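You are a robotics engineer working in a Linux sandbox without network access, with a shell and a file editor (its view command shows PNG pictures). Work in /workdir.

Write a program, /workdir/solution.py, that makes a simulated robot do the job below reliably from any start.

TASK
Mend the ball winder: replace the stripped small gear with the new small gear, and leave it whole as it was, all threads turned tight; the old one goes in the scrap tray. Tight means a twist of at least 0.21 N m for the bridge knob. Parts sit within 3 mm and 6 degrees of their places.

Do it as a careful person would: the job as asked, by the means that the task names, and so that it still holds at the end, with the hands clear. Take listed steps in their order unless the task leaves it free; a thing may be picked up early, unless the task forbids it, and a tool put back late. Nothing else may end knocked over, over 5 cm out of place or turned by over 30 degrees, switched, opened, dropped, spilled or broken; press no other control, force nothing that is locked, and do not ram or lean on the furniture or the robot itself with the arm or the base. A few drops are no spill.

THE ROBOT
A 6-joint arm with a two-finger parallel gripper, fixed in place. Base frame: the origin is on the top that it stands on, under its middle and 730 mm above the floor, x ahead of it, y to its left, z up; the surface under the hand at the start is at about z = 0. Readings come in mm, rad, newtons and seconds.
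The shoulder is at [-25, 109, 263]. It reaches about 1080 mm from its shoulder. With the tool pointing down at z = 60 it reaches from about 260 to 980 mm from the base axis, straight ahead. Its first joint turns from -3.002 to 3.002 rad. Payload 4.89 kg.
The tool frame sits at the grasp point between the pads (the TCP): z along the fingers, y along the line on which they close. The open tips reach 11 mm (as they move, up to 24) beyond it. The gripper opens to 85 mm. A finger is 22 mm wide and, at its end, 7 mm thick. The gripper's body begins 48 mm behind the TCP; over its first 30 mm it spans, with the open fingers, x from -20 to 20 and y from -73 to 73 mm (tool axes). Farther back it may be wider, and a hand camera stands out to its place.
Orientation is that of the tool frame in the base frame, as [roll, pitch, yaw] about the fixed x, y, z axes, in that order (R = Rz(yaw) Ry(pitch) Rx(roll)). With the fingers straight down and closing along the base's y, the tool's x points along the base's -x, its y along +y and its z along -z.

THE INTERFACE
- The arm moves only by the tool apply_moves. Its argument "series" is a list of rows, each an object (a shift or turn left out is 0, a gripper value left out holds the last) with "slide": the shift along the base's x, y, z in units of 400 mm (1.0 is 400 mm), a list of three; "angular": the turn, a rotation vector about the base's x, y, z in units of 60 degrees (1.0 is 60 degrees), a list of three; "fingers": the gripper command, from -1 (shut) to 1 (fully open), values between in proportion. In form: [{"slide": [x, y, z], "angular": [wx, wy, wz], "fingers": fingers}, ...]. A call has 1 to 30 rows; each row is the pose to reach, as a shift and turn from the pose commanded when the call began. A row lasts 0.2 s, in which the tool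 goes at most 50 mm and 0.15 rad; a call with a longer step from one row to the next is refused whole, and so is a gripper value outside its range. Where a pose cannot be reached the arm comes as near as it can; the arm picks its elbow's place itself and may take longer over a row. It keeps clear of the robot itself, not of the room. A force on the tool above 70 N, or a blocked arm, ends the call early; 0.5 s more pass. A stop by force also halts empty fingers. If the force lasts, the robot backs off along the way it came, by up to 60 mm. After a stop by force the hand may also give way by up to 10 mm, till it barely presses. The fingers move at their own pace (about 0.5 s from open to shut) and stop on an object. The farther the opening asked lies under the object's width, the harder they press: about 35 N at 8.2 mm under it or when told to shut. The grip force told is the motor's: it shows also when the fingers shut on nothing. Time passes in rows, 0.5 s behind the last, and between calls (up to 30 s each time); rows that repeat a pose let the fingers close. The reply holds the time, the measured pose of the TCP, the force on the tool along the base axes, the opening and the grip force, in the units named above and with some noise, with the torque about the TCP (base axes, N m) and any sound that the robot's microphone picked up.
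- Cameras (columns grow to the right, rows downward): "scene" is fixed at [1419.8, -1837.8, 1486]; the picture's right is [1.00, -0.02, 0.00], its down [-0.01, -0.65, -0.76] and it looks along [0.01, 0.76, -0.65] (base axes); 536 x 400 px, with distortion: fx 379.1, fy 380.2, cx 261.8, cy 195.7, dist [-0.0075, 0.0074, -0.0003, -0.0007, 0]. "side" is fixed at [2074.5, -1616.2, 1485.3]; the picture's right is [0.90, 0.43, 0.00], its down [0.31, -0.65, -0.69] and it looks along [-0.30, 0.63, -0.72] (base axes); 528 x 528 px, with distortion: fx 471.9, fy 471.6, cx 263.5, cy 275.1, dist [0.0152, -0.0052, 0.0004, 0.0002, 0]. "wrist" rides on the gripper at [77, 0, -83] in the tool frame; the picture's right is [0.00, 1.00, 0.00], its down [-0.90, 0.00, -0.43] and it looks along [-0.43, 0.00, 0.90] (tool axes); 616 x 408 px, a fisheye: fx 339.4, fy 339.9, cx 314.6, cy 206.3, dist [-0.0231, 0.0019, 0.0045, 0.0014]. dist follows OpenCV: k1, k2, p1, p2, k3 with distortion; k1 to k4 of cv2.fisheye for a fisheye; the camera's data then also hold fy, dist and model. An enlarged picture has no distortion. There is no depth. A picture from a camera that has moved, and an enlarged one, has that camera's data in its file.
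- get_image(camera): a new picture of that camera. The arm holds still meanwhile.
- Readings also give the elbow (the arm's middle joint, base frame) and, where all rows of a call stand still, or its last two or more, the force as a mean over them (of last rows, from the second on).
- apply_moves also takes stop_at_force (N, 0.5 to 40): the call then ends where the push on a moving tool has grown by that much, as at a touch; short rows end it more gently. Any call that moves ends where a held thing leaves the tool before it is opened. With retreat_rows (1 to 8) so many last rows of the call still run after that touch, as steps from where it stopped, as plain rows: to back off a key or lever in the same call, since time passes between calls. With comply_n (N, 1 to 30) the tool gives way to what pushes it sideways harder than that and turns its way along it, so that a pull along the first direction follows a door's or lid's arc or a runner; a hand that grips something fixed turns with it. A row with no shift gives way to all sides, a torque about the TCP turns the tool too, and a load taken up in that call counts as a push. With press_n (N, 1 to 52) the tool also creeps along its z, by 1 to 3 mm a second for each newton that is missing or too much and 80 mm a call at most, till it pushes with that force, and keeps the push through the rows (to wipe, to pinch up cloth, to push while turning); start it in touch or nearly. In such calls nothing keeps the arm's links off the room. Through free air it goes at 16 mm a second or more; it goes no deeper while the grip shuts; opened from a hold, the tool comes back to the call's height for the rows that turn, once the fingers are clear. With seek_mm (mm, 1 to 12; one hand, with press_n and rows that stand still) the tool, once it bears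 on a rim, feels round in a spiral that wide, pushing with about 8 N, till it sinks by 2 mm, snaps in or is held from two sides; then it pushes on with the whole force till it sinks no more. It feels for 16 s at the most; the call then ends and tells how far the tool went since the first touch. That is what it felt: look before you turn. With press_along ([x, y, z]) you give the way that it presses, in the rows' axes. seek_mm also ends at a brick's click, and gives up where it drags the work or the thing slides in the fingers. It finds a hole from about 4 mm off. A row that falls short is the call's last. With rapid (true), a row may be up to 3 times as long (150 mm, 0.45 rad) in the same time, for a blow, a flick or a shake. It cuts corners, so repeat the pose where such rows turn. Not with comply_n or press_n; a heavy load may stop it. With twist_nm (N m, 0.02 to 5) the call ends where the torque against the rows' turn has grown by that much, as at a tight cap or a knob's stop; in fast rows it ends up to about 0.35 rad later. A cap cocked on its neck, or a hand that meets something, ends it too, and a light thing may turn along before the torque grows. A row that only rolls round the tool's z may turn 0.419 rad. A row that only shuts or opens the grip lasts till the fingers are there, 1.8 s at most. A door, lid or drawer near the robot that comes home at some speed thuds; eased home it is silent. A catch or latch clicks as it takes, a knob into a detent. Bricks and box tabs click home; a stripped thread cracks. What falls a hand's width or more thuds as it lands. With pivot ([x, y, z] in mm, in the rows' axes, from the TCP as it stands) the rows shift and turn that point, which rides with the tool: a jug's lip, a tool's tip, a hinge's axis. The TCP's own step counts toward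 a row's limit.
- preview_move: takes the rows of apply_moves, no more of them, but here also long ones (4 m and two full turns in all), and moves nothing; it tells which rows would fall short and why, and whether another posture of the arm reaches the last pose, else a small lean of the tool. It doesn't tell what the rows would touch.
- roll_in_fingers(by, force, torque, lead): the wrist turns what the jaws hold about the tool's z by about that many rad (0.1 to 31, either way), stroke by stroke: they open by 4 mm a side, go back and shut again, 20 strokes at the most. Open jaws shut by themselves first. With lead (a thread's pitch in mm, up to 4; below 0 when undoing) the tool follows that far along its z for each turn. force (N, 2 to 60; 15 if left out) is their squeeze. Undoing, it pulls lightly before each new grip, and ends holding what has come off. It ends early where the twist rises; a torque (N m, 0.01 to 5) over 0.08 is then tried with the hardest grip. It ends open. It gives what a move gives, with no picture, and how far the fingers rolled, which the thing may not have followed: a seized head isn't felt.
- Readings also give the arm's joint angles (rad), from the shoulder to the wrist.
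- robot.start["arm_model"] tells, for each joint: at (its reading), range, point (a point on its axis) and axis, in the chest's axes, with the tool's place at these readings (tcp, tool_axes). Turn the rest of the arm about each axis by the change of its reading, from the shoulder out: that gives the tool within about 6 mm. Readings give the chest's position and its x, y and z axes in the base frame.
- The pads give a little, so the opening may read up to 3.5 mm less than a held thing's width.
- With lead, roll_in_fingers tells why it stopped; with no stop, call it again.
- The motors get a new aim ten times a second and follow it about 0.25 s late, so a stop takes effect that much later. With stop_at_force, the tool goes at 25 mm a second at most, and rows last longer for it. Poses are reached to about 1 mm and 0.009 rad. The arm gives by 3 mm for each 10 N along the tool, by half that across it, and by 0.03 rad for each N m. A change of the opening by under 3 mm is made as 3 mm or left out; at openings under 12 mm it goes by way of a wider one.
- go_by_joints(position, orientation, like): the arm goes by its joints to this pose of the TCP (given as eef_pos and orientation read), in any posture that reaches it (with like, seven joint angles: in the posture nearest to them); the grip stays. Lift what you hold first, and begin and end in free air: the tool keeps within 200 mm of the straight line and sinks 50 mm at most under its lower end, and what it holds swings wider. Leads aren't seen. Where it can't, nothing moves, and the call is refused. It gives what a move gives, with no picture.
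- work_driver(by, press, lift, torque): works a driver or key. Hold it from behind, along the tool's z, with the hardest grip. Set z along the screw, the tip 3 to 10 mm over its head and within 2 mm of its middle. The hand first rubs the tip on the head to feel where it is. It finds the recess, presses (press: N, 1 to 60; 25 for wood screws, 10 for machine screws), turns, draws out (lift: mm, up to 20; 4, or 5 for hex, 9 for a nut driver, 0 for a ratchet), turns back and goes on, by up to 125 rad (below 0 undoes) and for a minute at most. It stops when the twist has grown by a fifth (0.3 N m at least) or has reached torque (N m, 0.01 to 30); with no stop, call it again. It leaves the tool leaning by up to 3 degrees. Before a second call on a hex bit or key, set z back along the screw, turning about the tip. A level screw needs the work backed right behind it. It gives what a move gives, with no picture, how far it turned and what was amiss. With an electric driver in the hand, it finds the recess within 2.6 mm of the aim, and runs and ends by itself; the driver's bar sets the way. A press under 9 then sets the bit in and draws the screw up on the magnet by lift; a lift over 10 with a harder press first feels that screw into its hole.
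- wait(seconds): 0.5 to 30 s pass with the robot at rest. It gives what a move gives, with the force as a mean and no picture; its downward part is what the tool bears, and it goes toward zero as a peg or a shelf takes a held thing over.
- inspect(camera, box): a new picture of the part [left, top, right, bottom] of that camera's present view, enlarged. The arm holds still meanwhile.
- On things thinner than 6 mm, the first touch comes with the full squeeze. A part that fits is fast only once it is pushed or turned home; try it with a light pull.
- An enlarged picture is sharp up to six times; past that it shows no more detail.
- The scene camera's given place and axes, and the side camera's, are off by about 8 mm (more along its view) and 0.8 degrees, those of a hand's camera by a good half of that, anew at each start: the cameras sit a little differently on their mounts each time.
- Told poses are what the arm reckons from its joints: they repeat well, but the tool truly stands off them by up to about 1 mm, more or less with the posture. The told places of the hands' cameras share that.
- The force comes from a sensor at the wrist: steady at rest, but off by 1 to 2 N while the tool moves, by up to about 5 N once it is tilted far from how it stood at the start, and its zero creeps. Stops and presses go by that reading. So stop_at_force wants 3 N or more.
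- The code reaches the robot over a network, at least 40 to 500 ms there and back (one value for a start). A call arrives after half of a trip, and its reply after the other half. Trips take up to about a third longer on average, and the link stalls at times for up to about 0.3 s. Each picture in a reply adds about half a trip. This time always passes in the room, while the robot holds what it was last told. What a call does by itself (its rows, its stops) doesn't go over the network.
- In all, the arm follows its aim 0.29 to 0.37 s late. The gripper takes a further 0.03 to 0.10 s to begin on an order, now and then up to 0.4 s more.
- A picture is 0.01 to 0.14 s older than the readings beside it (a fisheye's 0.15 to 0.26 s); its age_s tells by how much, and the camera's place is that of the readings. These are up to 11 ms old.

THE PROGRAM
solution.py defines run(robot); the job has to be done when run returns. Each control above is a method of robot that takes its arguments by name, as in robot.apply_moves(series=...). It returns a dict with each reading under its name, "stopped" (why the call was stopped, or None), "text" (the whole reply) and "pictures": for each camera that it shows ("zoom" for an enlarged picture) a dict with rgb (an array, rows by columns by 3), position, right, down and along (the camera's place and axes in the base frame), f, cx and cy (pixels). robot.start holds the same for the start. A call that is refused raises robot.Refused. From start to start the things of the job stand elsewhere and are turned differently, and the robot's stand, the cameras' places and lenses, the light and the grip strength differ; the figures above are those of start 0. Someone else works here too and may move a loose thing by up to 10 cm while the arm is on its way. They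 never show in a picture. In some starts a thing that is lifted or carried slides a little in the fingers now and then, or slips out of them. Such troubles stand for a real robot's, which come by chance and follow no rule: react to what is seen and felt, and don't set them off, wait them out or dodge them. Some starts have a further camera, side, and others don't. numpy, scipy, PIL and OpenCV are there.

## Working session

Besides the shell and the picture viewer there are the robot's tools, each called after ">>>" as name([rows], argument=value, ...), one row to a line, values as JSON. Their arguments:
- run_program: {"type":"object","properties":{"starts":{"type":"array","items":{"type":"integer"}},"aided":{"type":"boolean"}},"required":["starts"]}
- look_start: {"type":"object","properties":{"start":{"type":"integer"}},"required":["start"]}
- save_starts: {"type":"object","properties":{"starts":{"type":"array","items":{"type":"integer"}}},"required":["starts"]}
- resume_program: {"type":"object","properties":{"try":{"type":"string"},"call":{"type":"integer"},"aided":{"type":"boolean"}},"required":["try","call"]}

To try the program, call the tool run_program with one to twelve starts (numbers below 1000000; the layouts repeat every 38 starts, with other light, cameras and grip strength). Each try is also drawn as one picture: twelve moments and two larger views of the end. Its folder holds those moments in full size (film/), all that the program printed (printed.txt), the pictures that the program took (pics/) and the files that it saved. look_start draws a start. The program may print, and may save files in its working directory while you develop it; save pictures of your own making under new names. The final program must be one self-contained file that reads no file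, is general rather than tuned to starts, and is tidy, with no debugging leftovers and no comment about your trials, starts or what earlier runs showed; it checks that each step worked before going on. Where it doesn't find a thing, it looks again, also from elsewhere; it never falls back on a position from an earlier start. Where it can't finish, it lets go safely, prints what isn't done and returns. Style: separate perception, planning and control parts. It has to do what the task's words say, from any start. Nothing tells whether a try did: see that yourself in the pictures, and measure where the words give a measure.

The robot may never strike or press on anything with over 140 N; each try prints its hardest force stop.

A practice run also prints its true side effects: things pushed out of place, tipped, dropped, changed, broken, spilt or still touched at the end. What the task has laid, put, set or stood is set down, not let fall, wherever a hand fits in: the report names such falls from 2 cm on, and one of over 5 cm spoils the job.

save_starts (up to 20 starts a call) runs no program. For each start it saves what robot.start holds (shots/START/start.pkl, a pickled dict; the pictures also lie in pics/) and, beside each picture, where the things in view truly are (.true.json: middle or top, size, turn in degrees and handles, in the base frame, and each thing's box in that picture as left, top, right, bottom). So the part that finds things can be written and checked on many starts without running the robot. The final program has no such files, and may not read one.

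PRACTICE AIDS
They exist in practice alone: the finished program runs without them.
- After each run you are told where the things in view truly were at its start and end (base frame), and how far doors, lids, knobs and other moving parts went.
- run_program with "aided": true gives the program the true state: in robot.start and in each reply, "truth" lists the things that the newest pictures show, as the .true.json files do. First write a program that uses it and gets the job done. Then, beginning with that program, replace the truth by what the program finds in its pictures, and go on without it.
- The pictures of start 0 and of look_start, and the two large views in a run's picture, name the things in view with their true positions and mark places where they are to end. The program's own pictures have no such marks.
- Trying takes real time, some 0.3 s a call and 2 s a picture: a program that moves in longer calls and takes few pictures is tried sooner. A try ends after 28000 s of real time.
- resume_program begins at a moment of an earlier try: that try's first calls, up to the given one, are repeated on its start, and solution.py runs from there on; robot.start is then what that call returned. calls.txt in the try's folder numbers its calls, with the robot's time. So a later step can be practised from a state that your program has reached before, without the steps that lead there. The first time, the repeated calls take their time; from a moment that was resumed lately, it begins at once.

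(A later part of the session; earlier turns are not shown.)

```bash
cd /workdir; ls; wc -l src/* src_v24/*; cat dev/build.sh; cat src/a_geometry*
```

```text
dev
pics
runs
shots
solution.py
src
src_v24
start0
   272 src/a_geometry.py
   146 src/b_shapes.py
   209 src/c_perception.py
    59 src/d_scene.py
   201 src/d_z_search.py
   209 src/e_planning.py
   114 src/f_control.py
   374 src/g_job.py
    80 src/z_debug.py
   188 src_v24/a_geometry.py
   138 src_v24/b_shapes.py
   189 src_v24/c_perception.py
   175 src_v24/d_scene.py
   209 src_v24/e_planning.py
   114 src_v24/f_control.py
   374 src_v24/g_job.py
    80 src_v24/z_debug.py
  3131 total
#!/bin/bash
cd /workdir
if [ "$1" = final ]; then cat src/[a-y]_*.py > solution.py; else cat src/[a-z]_*.py > solution.py; fi
python3 -m pyflakes solution.py 2>/dev/null; python3 -c "import runpy; runpy.run_path('solution.py')"; wc -l solution.py
"""Mend the ball winder: swap its stripped small gear for the new one.

The file has five parts: geometry, the shapes of the things, perception, planning and control.
Lengths are in mm and forces in N. A pose is a 4 x 4 matrix in the robot's base frame.
"""
from dataclasses import dataclass, replace
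from functools import cached_property, lru_cache
from itertools import compress

import cv2
import numpy as np
from scipy.spatial import ConvexHull
from scipy.spatial.transform import Rotation

# ======================================================================================
# Geometry
# ======================================================================================

UP = np.array([0.0, 0.0, 1.0])
LEVEL = np.eye(4)
DOWN = np.diag([-1.0, 1.0, -1.0, 1.0])
EXACT, ROUGH = 0.15, 2.0   # how well a solid is known; the outline of a rough one is not fitted
UPRIGHT = 6.0   # a thing that leans by fewer degrees counts as upright
RANDOM = np.random.default_rng(0)


def unit(vectors):
    return vectors / (np.linalg.norm(vectors, axis=-1, keepdims=True) + 1e-12)


def all_round(count):
    """Directions spread evenly over the sphere."""
    rise, around = np.linspace(-1, 1, 2 * count + 1)[1::2], np.pi * (3 - np.sqrt(5)) * np.arange(count)
    return np.c_[np.sqrt(1 - rise ** 2) * np.cos(around), np.sqrt(1 - rise ** 2) * np.sin(around), rise]


DIRECTIONS = all_round(200)


def nudge(steps):
    """The pose of a shift and a rotation vector, given as six numbers; or many such poses."""
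    rows = np.array(steps, float).reshape(-1, 6)
    poses = np.tile(LEVEL, (len(rows), 1, 1))
    poses[:, :3, :3], poses[:, :3, 3] = Rotation.from_rotvec(rows[:, 3:]).as_matrix(), rows[:, :3]
    return poses.reshape(*np.shape(steps)[:-1], 4, 4)


def shift(x=0.0, y=0.0, z=0.0):
    return nudge([x, y, z, 0, 0, 0])


def twist(rotvec):
    return nudge([0, 0, 0, *rotvec])


def turn(axis, degrees):
    return twist(np.radians(degrees) * np.eye(3)["xyz".index(axis)])


def inverse(pose):
    return np.linalg.inv(pose)


def apply(pose, points):
    """Points placed by a pose, or by each of many poses."""
    placed = np.atleast_2d(points) @ np.swapaxes(pose[..., :3, :3], -1, -2) + pose[..., None, :3, 3]
    return placed if np.ndim(points) > 1 else placed[..., 0, :]


def origin(pose):
    return pose[..., :3, 3].copy()


def raised(pose, height):
    return shift(z=height) @ pose


def facing(azimuth, tilt=0.0):
    """A turn of the tool: straight down, then tilted so that the wrist lies toward the azimuth."""
    return turn("z", azimuth) @ turn("y", tilt) @ DOWN


def heading(pose):
    """The direction of a pose's x axis seen from above, in degrees."""
    return np.degrees(np.arctan2(pose[1, 0], pose[0, 0]))


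def lean(pose):
    """The angle between a pose's z axis and the vertical, in degrees."""
    return np.degrees(np.arccos(np.clip(pose[..., 2, 2], -1, 1)))


def levelled(pose):
    return shift(*origin(pose)) @ turn("z", heading(pose))


def wrapped(degrees, period=360.0):
    return (degrees + period / 2) % period - period / 2


def between(start, end):
    """The shift and the rotation vector, in base axes, that lead from one pose to another."""
    return origin(end) - origin(start), Rotation.from_matrix(end[:3, :3] @ start[:3, :3].T).as_rotvec()


def moved(pose, slide, rotvec=(0, 0, 0)):
    """A pose shifted, and turned about its own origin, in base axes."""
    return shift(*(origin(pose) + slide)) @ twist(rotvec) @ shift(*-origin(pose)) @ pose


def blend(start, end, share):
    slide, rotvec = between(start, end)
    return moved(start, share * slide, share * rotvec)


def distance(first, second):
    return np.linalg.norm(origin(first) - origin(second))


def angle(first, second):
    return np.degrees(np.linalg.norm(between(first, second)[1]))


def circle(radius, z, at=(0, 0), count=48):
    around = np.linspace(0, 2 * np.pi, count, endpoint=False)
    return np.c_[at[0] + radius * np.cos(around), at[1] + radius * np.sin(around), np.full(count, float(z))]


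class Piece:
    """A convex solid. The real surface lies within `slack` of it; a colour overrides that of the whole thing."""

    def __init__(self, points, slack=EXACT, colour=None):
        self.hull = ConvexHull(points)
        self.points = self.hull.points[self.hull.vertices]
        self.planes = np.unique(self.hull.equations.round(3), axis=0)
        self.slack, self.colour = slack, colour

    def depth(self, points):
        """How deep the points lie in the solid; below 0 outside."""
        return -(points @ self.planes[:, :3].T + self.planes[:, 3]).max(axis=-1)

    def hides(self, points, eye, grown):
        """Which of the sight lines from the points to the eye pass through the solid."""
        start = points @ self.planes[:, :3].T + self.planes[:, 3] - grown
        slope = (eye - points) @ self.planes[:, :3].T + 1e-9
        crossing = -start / slope
        enters = np.where(slope < 0, crossing, 0).max(axis=1, initial=0)
        leaves = np.where(slope > 0, crossing, 1).min(axis=1, initial=1)
        return enters < leaves

    def outline(self, eye):
        """The segments that bound the solid as the eye sees it."""
        front = self.hull.equations @ np.r_[eye, 1] > 0
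        face, corner = np.nonzero(front[:, None] & ~front[self.hull.neighbors])
        return self.hull.points[self.hull.simplices[face[:, None], (corner[:, None] + [1, 2]) % 3]]

    def patches(self, size):
        """The surface cut into patches: their middles, and their outward normals times their areas."""
        corners, count = self.hull.points[self.hull.simplices], 20000
        areas = np.linalg.norm(np.cross(corners[:, 1] - corners[:, 0], corners[:, 2] - corners[:, 0]), axis=1)
        faces = RANDOM.choice(len(areas), count, p=areas / areas.sum())
        points = (RANDOM.dirichlet([1, 1, 1], count)[..., None] * corners[faces]).sum(axis=1)
        normals = self.hull.equations[faces, :3]
        kinds = (points + 0.6 * size * normals) // size
        _, patch, members = np.unique(kinds, axis=0, return_inverse=True, return_counts=True)
        sums = np.transpose([np.bincount(patch.ravel(), column) for column in np.c_[points, normals].T])
        return sums[:, :3] / members[:, None], sums[:, 3:] * self.hull.area / count

    @cached_property
    def skin(self):
        """Points all over the surface."""
        low, high = self.points.min(axis=0), self.points.max(axis=0)
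        axes = [np.linspace(a, b, int((b - a) / 6) + 2) for a, b in zip(low, high)]
        grid = np.stack(np.meshgrid(*axes), axis=-1).reshape(-1, 3)
        depth = self.depth(grid)
        return np.vstack([self.points, grid[(depth > -0.5) & (depth < 6)]])


def lathe(profile, at=(0, 0), slack=EXACT, colour=None):
    """An upright solid of revolution from (radius, height) pairs."""
    count = 48 if slack < ROUGH else 16
    return Piece(np.vstack([circle(radius, z, at, count) for radius, z in profile]), slack, colour)


def block(xs, ys, zs, bevel=0.0, slack=EXACT):
    corners = np.array([(x, y, z) for x in xs for y in ys for z in zs], float)
    inward = bevel * np.sign(corners.mean(axis=0) - corners)
    return Piece(np.vstack([corners + inward * (1 - axis) for axis in np.eye(3)]), slack)


@dataclass(frozen=True, eq=False)
class Shape:
    """Convex pieces, and marks: closed lines on their surface that show as edges."""
    pieces: tuple
    marks: tuple = ()

    @cached_property
    def skin(self):
        return np.vstack([piece.skin for piece in self.pieces])

    @cached_property
    def middle(self):
        return (self.skin.min(axis=0) + self.skin.max(axis=0)) / 2

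    def reversed(self, axis):
        """Half a turn about an axis through its middle."""
        return shift(*self.middle) @ turn(axis, 180) @ shift(*-self.middle)

    @cached_property
    def size(self):
        """About how wide it looks."""
        return np.sqrt(sum(piece.hull.area for piece in self.pieces) / 4)

    @cached_property
    def hull(self):
        """Points that span it."""
        points = np.vstack([piece.points for piece in self.pieces])
        return points[ConvexHull(points).vertices]

    @cached_property
    def patches(self):
        """The outside in patches: their middles, their normals times their areas, and their pieces' numbers."""
        patches = [piece.patches(self.size / 5.5) for piece in self.pieces]
        middles, normals = (np.vstack(column) for column in zip(*patches))
        numbers = np.repeat(range(len(patches)), [len(patch[0]) for patch in patches])
        bare = np.all([(piece.depth(middles + 0.3 * unit(normals)) < 0) | (numbers == number)
                       for number, piece in enumerate(self.pieces)], axis=0)
        return middles[bare], normals[bare], numbers[bare]

    @cached_property
    def halo(self):
        """A point a little outside each patch."""
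        middles, normals, _ = self.patches
        return middles + min(0.15 * self.size, 10) * unit(normals)

    @cached_property
    def exposure(self):
        """From each of the DIRECTIONS: how large each patch looks, and which halo points lie round the silhouette."""
        middles, normals, _ = self.patches

        def hidden(points, eye):
            return np.any([piece.hides(points, eye, 0) for piece in self.pieces], axis=0)

        areas = [np.maximum(normals @ way, 0) * ~hidden(middles + unit(normals), 1e4 * way) for way in DIRECTIONS]
        round_it = [~hidden(self.halo - 1e3 * way, 1e4 * way) for way in DIRECTIONS]
        return np.float32(areas), np.float32(round_it * np.linalg.norm(normals, axis=1))


# Maps of the bench are square arrays over this level grid.
CELL, GRID_REACH = 2.0, 1000.0
GRID = np.stack(np.meshgrid(*[np.arange(-GRID_REACH, GRID_REACH, CELL)] * 2), axis=-1)


def cells(points):
    """The column and row, not rounded, under each point."""
    return (points[..., :2] + GRID_REACH) / CELL


def under(chart, points):
    column, row = np.moveaxis(np.clip(np.rint(cells(points)), 0, len(chart) - 1).astype(int), -1, 0)
    return chart[row, column]


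def paint(chart, places, value, margin=0.0):
    """Fill the convex hull of some (column, row) places, grown by a margin in mm."""
    hull = cv2.convexHull(np.int32(np.rint(places * 16)))
    cv2.fillConvexPoly(chart, hull, float(value), shift=4)
    if margin:
        cv2.polylines(chart, [hull], True, float(value), round(2 * margin / CELL), shift=4)
```

```bash
cd /workdir; cat src/b_shapes* src/c_perception*
```

```text
# ======================================================================================
# The things. Each stands on its own z = 0, round ones about their z axis.
# The winder's x runs from the tall shaft to the wooden gear, its y away from the front.
# ======================================================================================

MAT_TOP = 9.0
TRAY_FLOOR = 4.0
TEETH = 22
THREAD_PITCH = 1.25
SPINDLE_X, LEFT_STUD_X, RIGHT_STUD_X = 95.0, -68.0, 180.0
SHAFT_TIP, SPINDLE_TIP, STUD_TIP = 167.0, 72.0, 69.0
FRONT = -90.0
SWEEP = (25.0, 155.0)   # the azimuths, from the front, between which a hand on a knob clears the tall shaft


def fingertip(opening):
    """How far the fingertips stand beyond the TCP."""
    return np.sqrt(57.5 ** 2 - (opening / 2 - 5.7) ** 2) - 33


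@lru_cache(maxsize=None)
def hand(opening):
    """The gripper, its camera and the wrist in the tool frame."""
    tip, gap = fingertip(opening), opening / 2
    knuckle = 62 + 0.13 * opening
    pieces = [
        block((-20, 20), (-38, 38), (-103, -48), slack=ROUGH),
        lathe([(38, -103), (38, -150), (48, -190), (48, -290)], slack=ROUGH),
        block((-53, -31), (-15, 15), (-121, -84), slack=ROUGH),
        Piece([(x, y, z) for x, z in ((75, -116), (97, -105), (86, -84), (65, -94), (35, -125), (35, -100))
               for y in (-14, 14)], slack=ROUGH),
    ]
    for side in (-1, 1):
        finger = [(gap, tip), (gap + 7, tip), (gap + 14, tip - 18), (gap + 16, tip - 45), (gap, tip - 45)]
        links = [(gap + 2, tip - 42), (gap + 23, tip - 42), (knuckle, -66), (knuckle, -80), (10, -80), (10, -55)]
        pieces.append(Piece([(x, side * y, z) for y, z in finger for x in (-11.5, 11.5)], slack=ROUGH))
        pieces.append(Piece([(x, side * y, z) for y, z in links for x in (-18, 18)], slack=ROUGH))
    return Shape(tuple(pieces))


def cog(z):
    """The line round the small gear's teeth."""
    flanks = [(24.56, -5.56), (28.94, -2.22), (28.94, 2.22), (24.56, 5.56)]
    return np.array([apply(turn("z", offset + 360 * tooth / TEETH), (radius, 0, z))
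                     for tooth in range(TEETH) for radius, offset in flanks])


def rounded_square(half, radius, z):
    corners = apply(turn("z", 7.5), circle(radius, z, count=24))
    return corners + (half - radius) * np.sign(corners) * [1, 1, 0]


def from_above(height, x=0.0, azimuth=FRONT):
    return shift(x, 0, height) @ facing(azimuth)


def from_the_front(height, width):
    """A slanting grasp that keeps the hand beside the tall shaft; the fingertips' lower edge is at the height."""
    return shift(0, 1, height) @ facing(FRONT, 55) @ shift(11, 0, -fingertip(width))


@dataclass(frozen=True, eq=False)
class Thing:
    name: str
    shape: Shape
    colour: tuple   # bounds on warmth, pinkness and brightness; see View.colours
    period: float   # the turn in degrees after which it looks the same; 0 if it is round

    @property
    def colours(self):
        return [piece.colour or self.colour for piece in self.shape.pieces]


@dataclass(frozen=True, eq=False)
class Part(Thing):
    home: np.ndarray    # its pose in the winder
    tips: tuple         # the heights in the winder of the tips of the posts that it goes on
    grasp: np.ndarray   # the tool's pose in the part's frame
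    width: float        # between the pads
    joint: str = "slides"   # or "snaps", or "screws"

    @property
    def opening(self):
        return round(self.width + 14)


GREEN = ((-0.15, 0.13), (-0.15, 0.08), (-1.2, 0.5))
BLACK = ((-0.1, 0.4), (0.14, 0.4), (-2.5, 0.15))
WHITE = ((-0.15, 0.3), (0.14, 0.32), (0.1, 1.5))
GREY = ((-0.15, 0.17), (0.14, 0.32), (-1.2, 1.5))
CREAM = ((0.14, 0.58), (0.04, 0.17), (-0.2, 1.5))
BEECH = ((0.22, 1.0), (-0.08, 0.15), (-0.7, 1.5))
BRASS = ((0.6, 2.5), (-1.0, -0.05), (-1.4, 1.2))
BROWN = ((0.25, 1.0), (0.22, 0.42), (-1.0, 0.4))
RED = ((0.4, 2.0), (0.45, 1.5), (-1.2, 0.6))
WARM = ((0.2, 2.5), (-1.0, 1.5), (-2.5, 1.5))

WINDER = Thing("winder", Shape((
    block((-109.4, 199.5), (-71.7, 71.7), (8, 25)),
    lathe([(5, 25), (5, 156)]),
    lathe([(3.5, 156), (3.5, SHAFT_TIP)], slack=ROUGH),
    lathe([(68, 25), (68, 37)], (SPINDLE_X, 0), slack=ROUGH),
    lathe([(11, 37), (11, 60)], (SPINDLE_X, 0), slack=ROUGH),
    lathe([(6.4, 61), (6.4, SPINDLE_TIP - 1)], (SPINDLE_X, 0)),
    lathe([(8, 25), (8, 47), (4, STUD_TIP)], (LEFT_STUD_X, 0), slack=ROUGH),
    lathe([(8, 25), (8, 47), (4, STUD_TIP)], (RIGHT_STUD_X, 0), slack=ROUGH),
    lathe([(3, 25), (3, 105)], (-97.5, 58), slack=ROUGH),
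    lathe([(12, 105), (12, 128)], (-97.5, 58), slack=ROUGH),
)), WARM, 360)
TRAY_WALL = [(x, y, z) for half, z in ((50, 0), (54.5, 27.5)) for x in (half - 2, half) for y in (2 - half, half - 2)]
TRAY = Thing("scrap tray", Shape(
    (block((-49, 49), (-49, 49), (0, TRAY_FLOOR), slack=ROUGH),
     *(Piece(apply(turn("z", side), TRAY_WALL), ROUGH) for side in (0, 90, 180, 270))),
    (rounded_square(54.3, 6.5, 28),)), GREY, 90)

CAP = Part("end cap", Shape((lathe([(10.4, 0), (11, 0.7), (11, 12.6), (8.6, 14.6), (4.4, 16)]),)),
           BLACK, 0, shift(z=157), (SHAFT_TIP,), from_above(26), 22, "snaps")
CONE = Part("winding cone", Shape((lathe([(21, 0), (22, 1), (15, 83), (14, 84)]),), (circle(5.5, 82.5), circle(5.5, 1))),
            CREAM, 0, shift(z=71), (SHAFT_TIP,), from_above(75), 35)
PLATTER = Part("platter", Shape((lathe([(28, 0), (29, 1), (29, 9), (28, 10)]),), (circle(5.5, 9), circle(5.5, 1))),
               RED, 0, shift(z=61), (SHAFT_TIP,), from_the_front(1.5, 58), 58)
CRANK = Part("crank", Shape((lathe([(10, 0), (11, 1), (11, 11.7), (10, 12.7)]),
                             block((-6.6, 6.6), (-53.7, -8), (3, 11.5)),
                             lathe([(6.5, 12), (8.5, 35), (8, 45), (4.7, 49.5)], (0, -47.7), colour=BEECH)), (circle(6.9, 11.3),)),
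             BLACK, 360, shift(SPINDLE_X, 0, 61), (SPINDLE_TIP,), from_above(26), 22, "snaps")
KNOB_SHAPE = Shape((lathe([(13, 5), (14.1, 7), (14.1, 16.6), (13, 18)], slack=0.4),
                    lathe([(7.5, 0), (7.5, 5), (6.6, 18.05)], colour=BRASS)), (circle(13, 18), circle(6.67, 18)))
LEFT_KNOB, RIGHT_KNOB = (
    Part(name, KNOB_SHAPE, BLACK, 0, shift(x, 0, 57), (STUD_TIP,), from_above(30, 0, FRONT + SWEEP[0]), 26.5, "screws")
    for name, x in (("left bridge knob", LEFT_STUD_X), ("right bridge knob", RIGHT_STUD_X)))
BRIDGE = Part("gear bridge", Shape((block((-84.3, 196.3), (-22, 22), (0, 10), bevel=0.7),),
                                   (circle(11.6, 10), circle(11.6, 10, (SPINDLE_X, 0)),
                                    circle(4.3, 10, (LEFT_STUD_X, 0)), circle(4.3, 10, (RIGHT_STUD_X, 0)))),
              BROWN, 360, shift(z=47), (SHAFT_TIP, SPINDLE_TIP), from_above(23, 75, FRONT - 90), 44)
GEAR_SHAPE = Shape((lathe([(27.5, 0.5), (27.5, 11.5)], slack=ROUGH), lathe([(11, 11.5), (11, 35), (10, 36)])),
                   (cog(12), cog(0), circle(5.17, 35), circle(5.17, 0)))
OLD_GEAR, NEW_GEAR = (
    Part(name, GEAR_SHAPE, colour, 360 / TEETH, shift(z=25), (SHAFT_TIP,), from_the_front(14.5, 22), 22)
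    for name, colour in (("stripped gear", BRASS), ("new gear", WHITE)))

COVERING = (CAP, CONE, PLATTER, CRANK, RIGHT_KNOB, LEFT_KNOB, BRIDGE)
# The leaflet's stand behind the mat, as steps in the winder's frame.
BACKDROP = Shape(tuple(block((-190, 290), (near, 380), (0, top), slack=ROUGH)
                       for near, top in ((140, 110), (180, 170), (220, 225), (260, 280), (300, 340))))

# ======================================================================================
# Perception
# ======================================================================================

def tool_pose(reading):
    return shift(*reading["eef_pos"]) @ twist(Rotation.from_euler("xyz", reading["orientation"]).as_rotvec())


def camera_pose(picture):
    axes = np.c_[picture["right"], picture["down"], picture["along"]]
    return shift(*picture["position"]) @ twist(Rotation.from_matrix(axes).as_rotvec())


class View:
    """A picture of the wrist camera. `mount` corrects the camera's told pose."""

    def __init__(self, picture, tool, opening, mount):
        self.rgb = np.asarray(picture["rgb"], np.uint8)
        self.told = camera_pose(picture)
        self.focal = np.array([picture["f"], picture.get("fy", picture["f"])])
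        self.centre = np.array([picture["cx"], picture["cy"]])
        self.fisheye = list(picture["dist"]) if picture.get("model") == "fisheye" else None
        self.tool, self.opening, self.mount = tool, opening, mount
        smooth = cv2.GaussianBlur(self.rgb.astype(np.float32), (0, 0), 0.9 if self.fisheye else 1.5)
        self.lab = cv2.cvtColor(smooth / 255, cv2.COLOR_RGB2Lab) * np.float32([1, 1.3, 1])

    @cached_property
    def colours(self):
        """Each pixel's warmth, pinkness and brightness, as logarithms and measured against the mat."""
        red, green, blue = cv2.split(np.log(cv2.GaussianBlur(np.float32(self.rgb), (0, 0), 1.3) + 4))
        colours = np.dstack([red - blue, red + blue - 2 * green, green])
        greenest = red - green < np.percentile(red - green, 4) + 0.04
        return colours - np.median(colours[greenest], axis=0)

    @lru_cache(maxsize=12)
    def shows(self, colour):
        """Which pixels have a colour. Those that are overexposed may have any light one."""
        light = colour[2][1] >= 1.5
        return within(self.colours, colour) | (light & (cv2.blur(self.rgb.max(axis=2), (3, 3)) > 246))

    @property
    def camera(self):
        return self.told @ self.mount

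    def project(self, points, camera=None):
        local = apply(inverse(self.camera if camera is None else camera), points)
        across, depth = local[..., :2], local[..., 2:]
        if not self.fisheye:
            return self.centre + self.focal * across / np.maximum(depth, 1e-3)
        radius = np.hypot(across[..., :1], across[..., 1:]) + 1e-9
        off_axis = np.arctan2(radius, depth)
        return self.centre + self.focal * across * (off_axis * np.polyval([*self.fisheye[::-1], 1], off_axis ** 2) / radius)

    def contains(self, pixels, border=3):
        return ((pixels > border) & (pixels < np.array(self.rgb.shape[1::-1]) - 1 - border)).all(axis=1)

    def visible(self, points, others=()):
        """Which points are hidden neither by the hand nor by the other (shape, pose) pairs."""
        shown = self.contains(self.project(points))
        blockers = [(hand(round(self.opening)), self.tool, 1.0)] + [(*other, -0.4) for other in others]
        for shape, pose, grown in blockers:
            local, eye = apply(inverse(pose), points), apply(inverse(pose), origin(self.camera))
            for piece in shape.pieces:
                if piece.depth(eye) < -15:
                    shown[shown] = ~piece.hides(local[shown], eye, grown)
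        return shown

    def owners(self, solids):
        """For each pixel, a number for the piece of a (shape, pose) pair that it shows; 1 for the hand, else 0."""
        chart = np.zeros(self.rgb.shape[:2], np.uint8)
        skins = [apply(pose, piece.skin) for shape, pose in solids for piece in shape.pieces]
        numbered = list(enumerate(sorted(skins, key=lambda skin: skin[:, 2].max()), start=2))
        numbered += [(1, apply(self.tool, piece.skin)) for piece in hand(round(self.opening)).pieces[-4:]]
        for number, skin in numbered:
            ahead = skin[apply(inverse(self.camera), skin)[:, 2] > 5]
            if len(ahead):
                paint(chart, self.project(ahead), number, 3)
        return chart


def sample(image, pixels):
    pixels = np.float32(pixels)
    return cv2.remap(image, pixels[..., 0], pixels[..., 1], cv2.INTER_LINEAR, borderMode=cv2.BORDER_REPLICATE)


def pick(image, pixels, *channels):
    """An image's values at the nearest pixels."""
    column, row = np.moveaxis(np.clip(pixels + 0.5, 0, np.array(image.shape[1::-1]) - 1).astype(int), -1, 0)
    return image[(row, column, *channels)]


def within(colours, bounds):
    low, high = np.moveaxis(np.float32(bounds), -1, 0)
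    return ((colours > low) & (colours < high)).all(axis=-1)


def edge_points(view, shape, pose, others):
    """Visible points, evenly spaced in the picture, on a shape's edges; and the edges' directions and slack."""
    eye = apply(inverse(pose), origin(view.camera))
    lines = [(piece.outline(eye), piece.slack) for piece in shape.pieces if piece.slack < ROUGH]
    lines += [(np.stack([mark, np.roll(mark, -1, axis=0)], axis=1), EXACT) for mark in shape.marks]
    starts, ends = np.vstack([segments for segments, _ in lines]).transpose(1, 0, 2)
    slack = np.concatenate([np.full(len(segments), slack) for segments, slack in lines])
    lengths = view.focal[0] * np.linalg.norm(unit(ends - eye) - unit(starts - eye), axis=1)
    stations = np.arange(1.0, lengths.sum(), 3.0 if view.fisheye else 6.0)
    leg = np.searchsorted(np.cumsum(lengths), stations)
    points = ends[leg] + (starts - ends)[leg] * ((np.cumsum(lengths)[leg] - stations) / lengths[leg])[:, None]
    shown = view.visible(apply(pose, points + 2.0 * unit(eye - points)), [(shape, pose), *others])
    return points[shown], unit(ends - starts)[leg][shown], slack[leg][shown]


@dataclass
class Edges:
    """Points of a shape, each with the nearby edge of a picture that it should lie on."""
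    view: View
    points: np.ndarray
    normals: np.ndarray
    targets: np.ndarray
    noise: np.ndarray
    strength: np.ndarray

    def misses(self, pose, camera):
        """The distances to the edges, in units of the noise to be expected."""
        pixels = self.view.project(apply(pose, self.points), camera)
        return ((pixels - self.targets) * self.normals).sum(axis=1) / self.noise


def match_edges(view, shape, pose, others, reach):
    """Search across a shape's projected edges, `reach` mm to either side, for the picture's edges."""
    points, directions, slack = edge_points(view, shape, pose, others)
    if len(points) < 8:
        return None
    pixels = view.project(apply(pose, points))
    along = unit(view.project(apply(pose, points + 0.1 * directions)) - pixels)
    normals = np.c_[along[:, 1], -along[:, 0]]
    scale = view.focal[0] / np.linalg.norm(apply(pose, points) - origin(view.camera), axis=1)
    span = np.maximum(reach * scale, 2.5)
    offsets = np.arange(-np.ceil(span.max()) - 2, np.ceil(span.max()) + 2.1, 0.5)
    across = pixels[:, None] + offsets[:, None] * normals[:, None]
    profile = sum(sample(view.lab, across + side * along[:, None]) for side in (-1.5, 0, 1.5)) / 3
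    steep = np.linalg.norm(profile[:, 4:] - profile[:, :-4], axis=2) / 2
    offsets, rows = offsets[2:-2], np.arange(len(points))
    crest = (steep > np.roll(steep, 1, axis=1)) & (steep >= np.roll(steep, -1, axis=1))
    crest[:, [0, -1]] = False
    merit = crest * np.sqrt(steep) * np.exp(-(offsets / span[:, None]) ** 2)
    best = np.clip(merit.argmax(axis=1), 1, len(offsets) - 2)
    before, peak, after = (steep[rows, best + k] for k in (-1, 0, 1))
    found = offsets[best] + np.clip(0.25 * (after - before) / np.maximum(2 * peak - before - after, 1e-6), -0.5, 0.5)
    strength = np.clip((peak - 0.6) / 1.5, 0, 1) * crest[rows, best]
    return Edges(view, points, normals, pixels + found[:, None] * normals, np.hypot(0.35, slack * scale), strength)


@dataclass
class Fit:
    pose: np.ndarray
    support: float
    mount: np.ndarray


POSSIBLE, SURE, LIKELY, CERTAIN = 0.3, 0.5, 0.7, 0.85   # grades of support


def best_of(fits):
    return max(fits, key=lambda fit: fit.support, default=Fit(LEVEL, 0.0, LEVEL))


def fit_edges(views, shapes, pose, freedom, reaches, others=(), pivot=None, mount_freedom=(0,) * 6):
    """Move a group of shapes until its edges lie on those of the pictures.

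    `shapes` holds (shape, pose in the group) pairs. `freedom` tells how far the group may be off,
    in mm and degrees along and about the axes of `pivot`; `mount_freedom` the same for the camera.
    `support` in the result is the share of visible edge points that the pictures confirm.
    """
    spread = np.r_[freedom, mount_freedom] * np.tile(np.repeat([1, np.pi / 180], 3), 2)
    free = np.flatnonzero(spread)
    pivot = pose if pivot is None else pivot
    relative, first_mount = inverse(pivot) @ pose, views[0].mount

    def unpack(values):
        step = np.zeros(12)
        step[free] = values * spread[free]
        return pivot @ nudge(step[:6]) @ relative, first_mount @ nudge(step[6:])

    def misses(values):
        group, mount = unpack(values)
        return np.concatenate([edges.misses(group @ place, edges.view.told @ mount) for edges, place in matches])

    values, support = np.zeros(len(free)), 0.0
    for reach in reaches:
        group, mount = unpack(values)
        placed = [(shape, group @ place) for shape, place in shapes]
        matches = []
        for view in views:
            view.mount = mount
            for index, (shape, place) in enumerate(shapes):
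                edges = match_edges(view, shape, group @ place, [*others, *placed[:index], *placed[index + 1:]], reach)
                matches += [(edges, place)] if edges else []
        if not matches:
            return Fit(pose, 0.0, first_mount)
        strength = np.concatenate([edges.strength for edges, _ in matches])
        slopes = np.stack([misses(values + step) - misses(values) for step in 1e-3 * np.eye(len(free))], axis=1) / 1e-3
        for width in np.geomspace(max(3 * reach, 1.5), max(0.6 * reach, 1.0), 6):
            errors = misses(values)
            weighted = slopes.T * (0.1 * strength / (1 + (errors / width) ** 2) ** 2)
            values = values - np.linalg.solve(weighted @ slopes + np.eye(len(free)), weighted @ errors + values)
        support = np.mean((np.abs(misses(values)) < 2.5) * strength)
    return Fit(unpack(values)[0], support, unpack(values)[1])
```

```bash
cd /workdir; cat src/d_scene.py src/d_z_search.py
```

```text
class Scene:
    """What is known of the bench: where the things and the mat are."""

    def __init__(self):
        self.poses = {}
        self.fixtures = []
        self.mat = np.zeros(GRID.shape[:2], np.uint8)

    def home(self, part):
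        return self.poses[WINDER] @ part.home

    def height_on_post(self, part):
        """How far above its home a part is on its post; None if it is elsewhere."""
        if not isinstance(part, Part) or part not in self.poses:
            return None
        *aside, height = origin(inverse(self.home(part)) @ self.poses[part])
        return height if np.hypot(*aside) < 4 and abs(height) < part.tips[0] - part.home[2, 3] + 2 else None

    def is_home(self, part):
        height = self.height_on_post(part)
        return height is not None and abs(height) < 2.0

    def put(self, thing, pose):
        """Note a thing's pose. The winder takes along what is on its posts."""
        if thing is WINDER and WINDER in self.poses:
            for part in [part for part in self.poses if self.height_on_post(part) is not None]:
                self.poses[part] = pose @ inverse(self.poses[WINDER]) @ self.poses[part]
        self.poses[thing] = pose

    def members(self, thing):
        """The things that are seen as one with a thing, each with its pose in that thing's frame."""
        return {thing: LEVEL} | {part: part.home for part in self.poses if thing is WINDER and self.is_home(part)}

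    def solids(self, without=()):
        return [(thing.shape, pose) for thing, pose in self.poses.items() if thing not in without] + self.fixtures

    def relief(self, margin=0.0, without=(), extra=()):
        """A map of the heights of the bench and all on it, each thing widened by the margin."""
        chart = np.float32(self.mat * MAT_TOP if self.mat.any() else self.mat + MAT_TOP)
        pieces = [apply(pose, piece.points) for shape, pose in [*self.solids(without), *extra]
                  for piece in shape.pieces if shape not in without]
        for points in sorted(pieces, key=lambda points: points[:, 2].max()):
            paint(chart, cells(points), points[:, 2].max(), margin)
        return chart

    def map_mat(self, views):
        points = np.c_[GRID[2::4, 2::4].reshape(-1, 2), np.full(self.mat.size // 16, MAT_TOP)]
        green = np.zeros(len(points), bool)
        for view in views:
            eye = origin(view.camera)
            seen = np.linalg.norm(points - eye, axis=1) < 2 * eye[2]
            seen[seen] = view.visible(points[seen])
            green |= seen & pick(view.shows(GREEN), view.project(points))
        green = cv2.morphologyEx(np.uint8(green).reshape(len(GRID) // 4, -1), cv2.MORPH_OPEN, np.ones((3, 3)))
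        _, labels, stats, _ = cv2.connectedComponentsWithStats(green)
        paint(self.mat, cells(points[labels.ravel() == 1 + stats[1:, cv2.CC_STAT_AREA].argmax()]), 1, 2)




class Clues:
    """What the colours in some pictures say for and against a thing being somewhere."""

    def __init__(self, views, thing, others):
        self.views, self.thing, self.charts = views, thing, []
        for view in views:
            owners = view.owners(others)
            matching = np.dstack([view.shows(colour) for colour in thing.colours])
            chart = np.where(matching, 1.4 * self.novelty(view, owners)[..., None] - 0.4, -1)
            chart[owners == 1] = chart[[0, -1]] = chart[:, [0, -1]] = 0
            self.charts.append(cv2.GaussianBlur(np.float32(chart), (0, 0), 1.0).reshape(chart.shape))

    @staticmethod
    def novelty(view, owners):
        """Per pixel, from 0 to 1: how much it differs from the usual colour of the known piece that it should show."""
        usual = np.zeros((owners.max() + 1, 3))
        for number in np.unique(owners):
            usual[number] = np.median(view.colours[owners == number], axis=0)
        oddness = (((view.colours - usual[owners]) / (0.14, 0.1, 0.9)) ** 2).sum(axis=2)
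        return np.where(owners > 0, 1 - np.exp(-oddness ** 2), 1)

    def hints(self, points):
        """How much each point looks like the middle of a patch of the thing's colour and size."""
        total = 0.0
        for view, chart in zip(self.views, self.charts):
            width = self.thing.shape.size * view.focal[0] / view.camera[2, 3]
            core, round_it = (cv2.blur(np.maximum(chart[..., 0], 0), (int(k * width) + 1,) * 2) for k in (0.7, 2))
            pixels = view.project(points)
            total = total + pick(core - round_it, pixels) * view.contains(pixels)
        return total

    def rate(self, poses):
        """For many poses, the evidence within the thing's silhouettes less that just outside them."""
        shape, total = self.thing.shape, 0.0
        middles, _, pieces = shape.patches
        for view, chart in zip(self.views, self.charts):
            ways = unit(apply(inverse(poses), origin(view.camera)) - shape.middle)
            nearness = np.exp(80 * (np.float32(ways @ DIRECTIONS.T) - 1))
            areas, round_it = (nearness @ table / nearness.sum(axis=1, keepdims=True) for table in shape.exposure)
            inside, outside = (pick(chart, view.project(apply(poses, points)), pieces) for points in (middles, shape.halo))
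            total += (areas * inside).sum(axis=1) / shape.size ** 2
            total -= 0.7 * np.average(np.maximum(outside, 0), axis=1, weights=round_it)
        return total / len(self.views)


def distinct(features, count, spacing):
    """The indices of the first rows that lie so far apart."""
    chosen, free = [], np.ones(len(features), bool)
    while free.any() and len(chosen) < count:
        chosen.append(free.argmax())
        free &= np.linalg.norm(features - features[chosen[-1]], axis=1) > spacing
    return np.array(chosen, int)


def climb(rate, thing, poses, freedom, count, axes=LEVEL, settle=lambda poses: poses):
    """Improve many poses by random steps, dropping the worst on the way, till `count` differing ones are left."""
    middle, size = thing.shape.middle, thing.shape.size
    landmarks = middle + size * np.array([(0, 0, 0.5), (0, 0, -0.5), (0, 0.5 * (thing.period > 30), 0)])
    spread = np.array(freedom) * np.repeat([size, np.pi / 180], 3)
    for scale, room in zip(np.geomspace(1, 0.1, 18), np.geomspace(200, count, 18)):
        steps = RANDOM.normal(size=(len(poses), 2 + 300 // len(poses), 6)) * scale * spread
        steps[:, 0] = 0
        pivots = np.tile(axes, (len(poses), 1, 1, 1))
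        pivots[:, 0, :3, 3] = apply(poses, middle)
        trials = settle((pivots @ nudge(steps) @ inverse(pivots) @ poses[:, None]).reshape(-1, 4, 4))
        rates = rate(trials).reshape(len(poses), -1)
        ranked = (np.arange(len(poses)) * rates.shape[1] + rates.argmax(axis=1))[np.argsort(-rates.max(axis=1))]
        features = apply(trials[ranked], landmarks).reshape(len(ranked), -1)
        poses = trials[ranked[distinct(features, round(room), 0.3 * size)]]
    return poses


def candidates(clues, scene):
    """Poses on or beside the mat, upright and toppled, at which a thing would best explain its colour."""
    thing, shape = clues.thing, clues.thing.shape
    ground = scene.relief(without=list(scene.poses))
    relief = scene.relief(without=[thing, BACKDROP]) if isinstance(thing, Part) else ground
    area = cv2.dilate(scene.mat, np.ones((31, 31))) >= scene.mat.max()
    places = GRID[::2, ::2][area[::2, ::2]]
    centre = shape.patches[0].mean(axis=0)
    places = np.vstack([np.c_[places, under(chart, places) + centre[2]] for chart in (ground, relief)])
    hints = clues.hints(places)
    places = places[np.argsort(-hints)[:np.sum(hints > max(0.4 * hints.max(), 0.05))]]
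    places = places[distinct(places, 8, shape.size)]

    def settle(poses):
        points = apply(poses, shape.hull)
        sunk = (under(ground, points) - points[..., 2]).max(axis=1)
        afloat = (points[..., 2] - under(relief, points)).min(axis=1)
        poses[:, 2, 3] += np.maximum(sunk, 0) - np.maximum(afloat, 0)
        return poses

    def rate(poses):
        return clues.rate(poses) - ~under(area, apply(poses, centre))

    def best(turns, freedom, count):
        poses = np.array([shift(*place) @ spin @ shift(*-centre) for place in places for spin in turns])
        return list(climb(rate, thing, poses, freedom, count, settle=settle)) if len(places) else []

    upright = best([turn("z", yaw) for yaw in range(0, int(thing.period) + 1, 15)], (0.15, 0.15, 0.05, 0, 0, 8), 3)
    tumbles = [twist(rotvec) for rotvec in Rotation.random(40 + int(thing.period / 3), RANDOM).as_rotvec()]
    return upright + (best(tumbles, (0.15, 0.15, 0.1, 20, 20, 20), 6) if isinstance(thing, Part) else [])


def likeness(views, thing, pose, others):
    """Up to 1 if enough of a thing's surface is in view, and most of that has the right colour."""
    middles, normals, pieces = thing.shape.patches
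    sums = []
    for view in filter(lambda view: view.fisheye, views):
        areas = np.maximum((unit(apply(inverse(pose), origin(view.camera)) - middles) * normals).sum(axis=1), 0)
        shown = areas * view.visible(apply(pose, middles + unit(normals)), [(thing.shape, pose), *others])
        matching = np.dstack([view.shows(colour) for colour in thing.colours])
        sums.append((shown @ pick(matching, view.project(apply(pose, middles)), pieces), shown.sum(), areas.sum()))
    right, shown, whole = np.transpose(sums)
    return min(right.sum() / max(shown.sum(), 1) / 0.6, 1) * min((shown / whole).max() / 0.2, 1)


def refit(views, solids, guess, freedom, others, pivot=None, starts=(LEVEL,)):
    """Fit near a guess, and also farther afield in case the thing has moved."""
    near = fit_edges(views, solids, guess, np.minimum(freedom, 1.0), (1.5, 1.0), others, pivot)
    if near.support > CERTAIN:
        return near
    far = best_of(fit_edges(views, solids, guess @ start, freedom, (7, 3.5, 1.5, 1.0), others, pivot) for start in starts)
    return far if far.support > near.support + 0.04 else near


def judged(fit, views, thing, others):
    """A fit whose support also counts the colours."""
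    return replace(fit, support=fit.support * likeness(views, thing, fit.pose, others))


def sight(views, scene, thing, guess):
    """Fit a thing that stands or lies about where it is guessed to."""
    members = scene.members(thing)
    solids, others = [(member.shape, place) for member, place in members.items()], scene.solids(without=members)
    starts = [turn("z", third * thing.period / 3) for third in (0, 1, -1)] if 0 < thing.period < 30 else [LEVEL]
    if lean(guess) < UPRIGHT:
        freedom = (8, 8, 0.5, 3 * (thing is CRANK), 0, min(thing.period, 6))
        fit = refit(views, solids, levelled(guess), freedom, others, starts=starts)
    else:
        fit = refit(views, solids, guess, (8, 8, 2, 10, 10, 10), others, shift(*apply(guess, thing.shape.middle)), starts)
    return fit if thing is WINDER else judged(fit, views, thing, others)


def sight_on_post(views, scene, part, height=0.0):
    """Fit a part that is taken to be on its post, at about that height above its home."""
    freedom, others = (0.7, 0.7, 5, 0, 0, min(part.period, 6)), scene.solids([part])
    fit = refit(views, [(part.shape, LEVEL)], raised(scene.home(part), height), freedom, others)
    return judged(fit, views, part, others)


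def sight_in_hand(views, scene, part, held):
    """Fit a part between the fingers, where it may have slid and turned; poses are in the tool frame."""
    tool = views[0].tool

    def fit_from(guess):
        freedom = (5, 0.7, 5, 0.5, 8, min(part.period, 4))
        return judged(refit(views, [(part.shape, LEVEL)], guess, freedom, (), tool @ shift(z=15)), views, part, ())

    fit = fit_from(tool @ held)
    if fit.support < LIKELY:
        swings = [tool @ shift(z=15 + slide) @ turn("y", swing) @ shift(z=-15) @ held
                  for slide in (-10, 0, 10, 20) for swing in range(-75, 76, 15)]
        clues = Clues(views[-1:], part, scene.solids())
        rival = best_of(map(fit_from, climb(clues.rate, part, np.array(swings), (0.15, 0, 0.15, 1, 12, 4), 6, tool)))
        fit = rival if rival.support > fit.support + 0.08 else fit
    return replace(fit, pose=inverse(tool) @ fit.pose)


def search(views, scene, thing):
    """Fits of a thing anywhere in some pictures, the best first."""
    clues = Clues([view for view in views if view.fisheye], thing, scene.solids([thing]))
    reverse = thing.shape.reversed("z" if thing.period == 360 else "x")
    guesses = [pose @ twin for pose in candidates(clues, scene) for twin in (LEVEL, reverse)]
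    if thing in (PLATTER, BRIDGE):
        guesses = [pose @ thing.shape.reversed("x") if lean(pose) > 90 else pose for pose in guesses]
    fits = [sight(views, scene, thing, pose) for pose in guesses if isinstance(thing, Part) or lean(pose) < UPRIGHT]
    if isinstance(thing, Part):
        fits.append(sight_on_post(views, scene, thing))
    for fit in fits * (len(views) > 1):
        close = [fit_edges([view], [(thing.shape, LEVEL)], fit.pose, (1, 1, 1, 0, 0, 0), (1.5, 1.0), scene.solids([thing]))
                 for view in views if not view.fisheye]
        if close:
            fit.support = np.mean([each.support for each in close]) * likeness(views, thing, fit.pose, scene.solids([thing]))
    return sorted(fits, key=lambda fit: -fit.support - 0.3 * clues.rate(fit.pose[None])[0] - 0.05 * (lean(fit.pose) < UPRIGHT))


def calibrate(views, guess):
    """Fit the whole winder and the camera's mount together, best to pictures from several sides."""
    for view in views:
        view.mount = LEVEL
    solids = [(WINDER.shape, LEVEL)] + [(part.shape, part.home) for part in COVERING]
    return fit_edges(views, solids, guess, (10, 10, 0.5, 0, 0, 3), (12, 8, 5, 3, 1.5, 1.5),
                     mount_freedom=(5, 5, 5, 0.7, 0.7, 0.7))


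def search_winder(view):
    guesses = candidates(Clues([view], WINDER, []), Scene())
    return best_of(calibrate([view], pose @ twin) for pose in guesses for twin in (LEVEL, WINDER.shape.reversed("z")))
```

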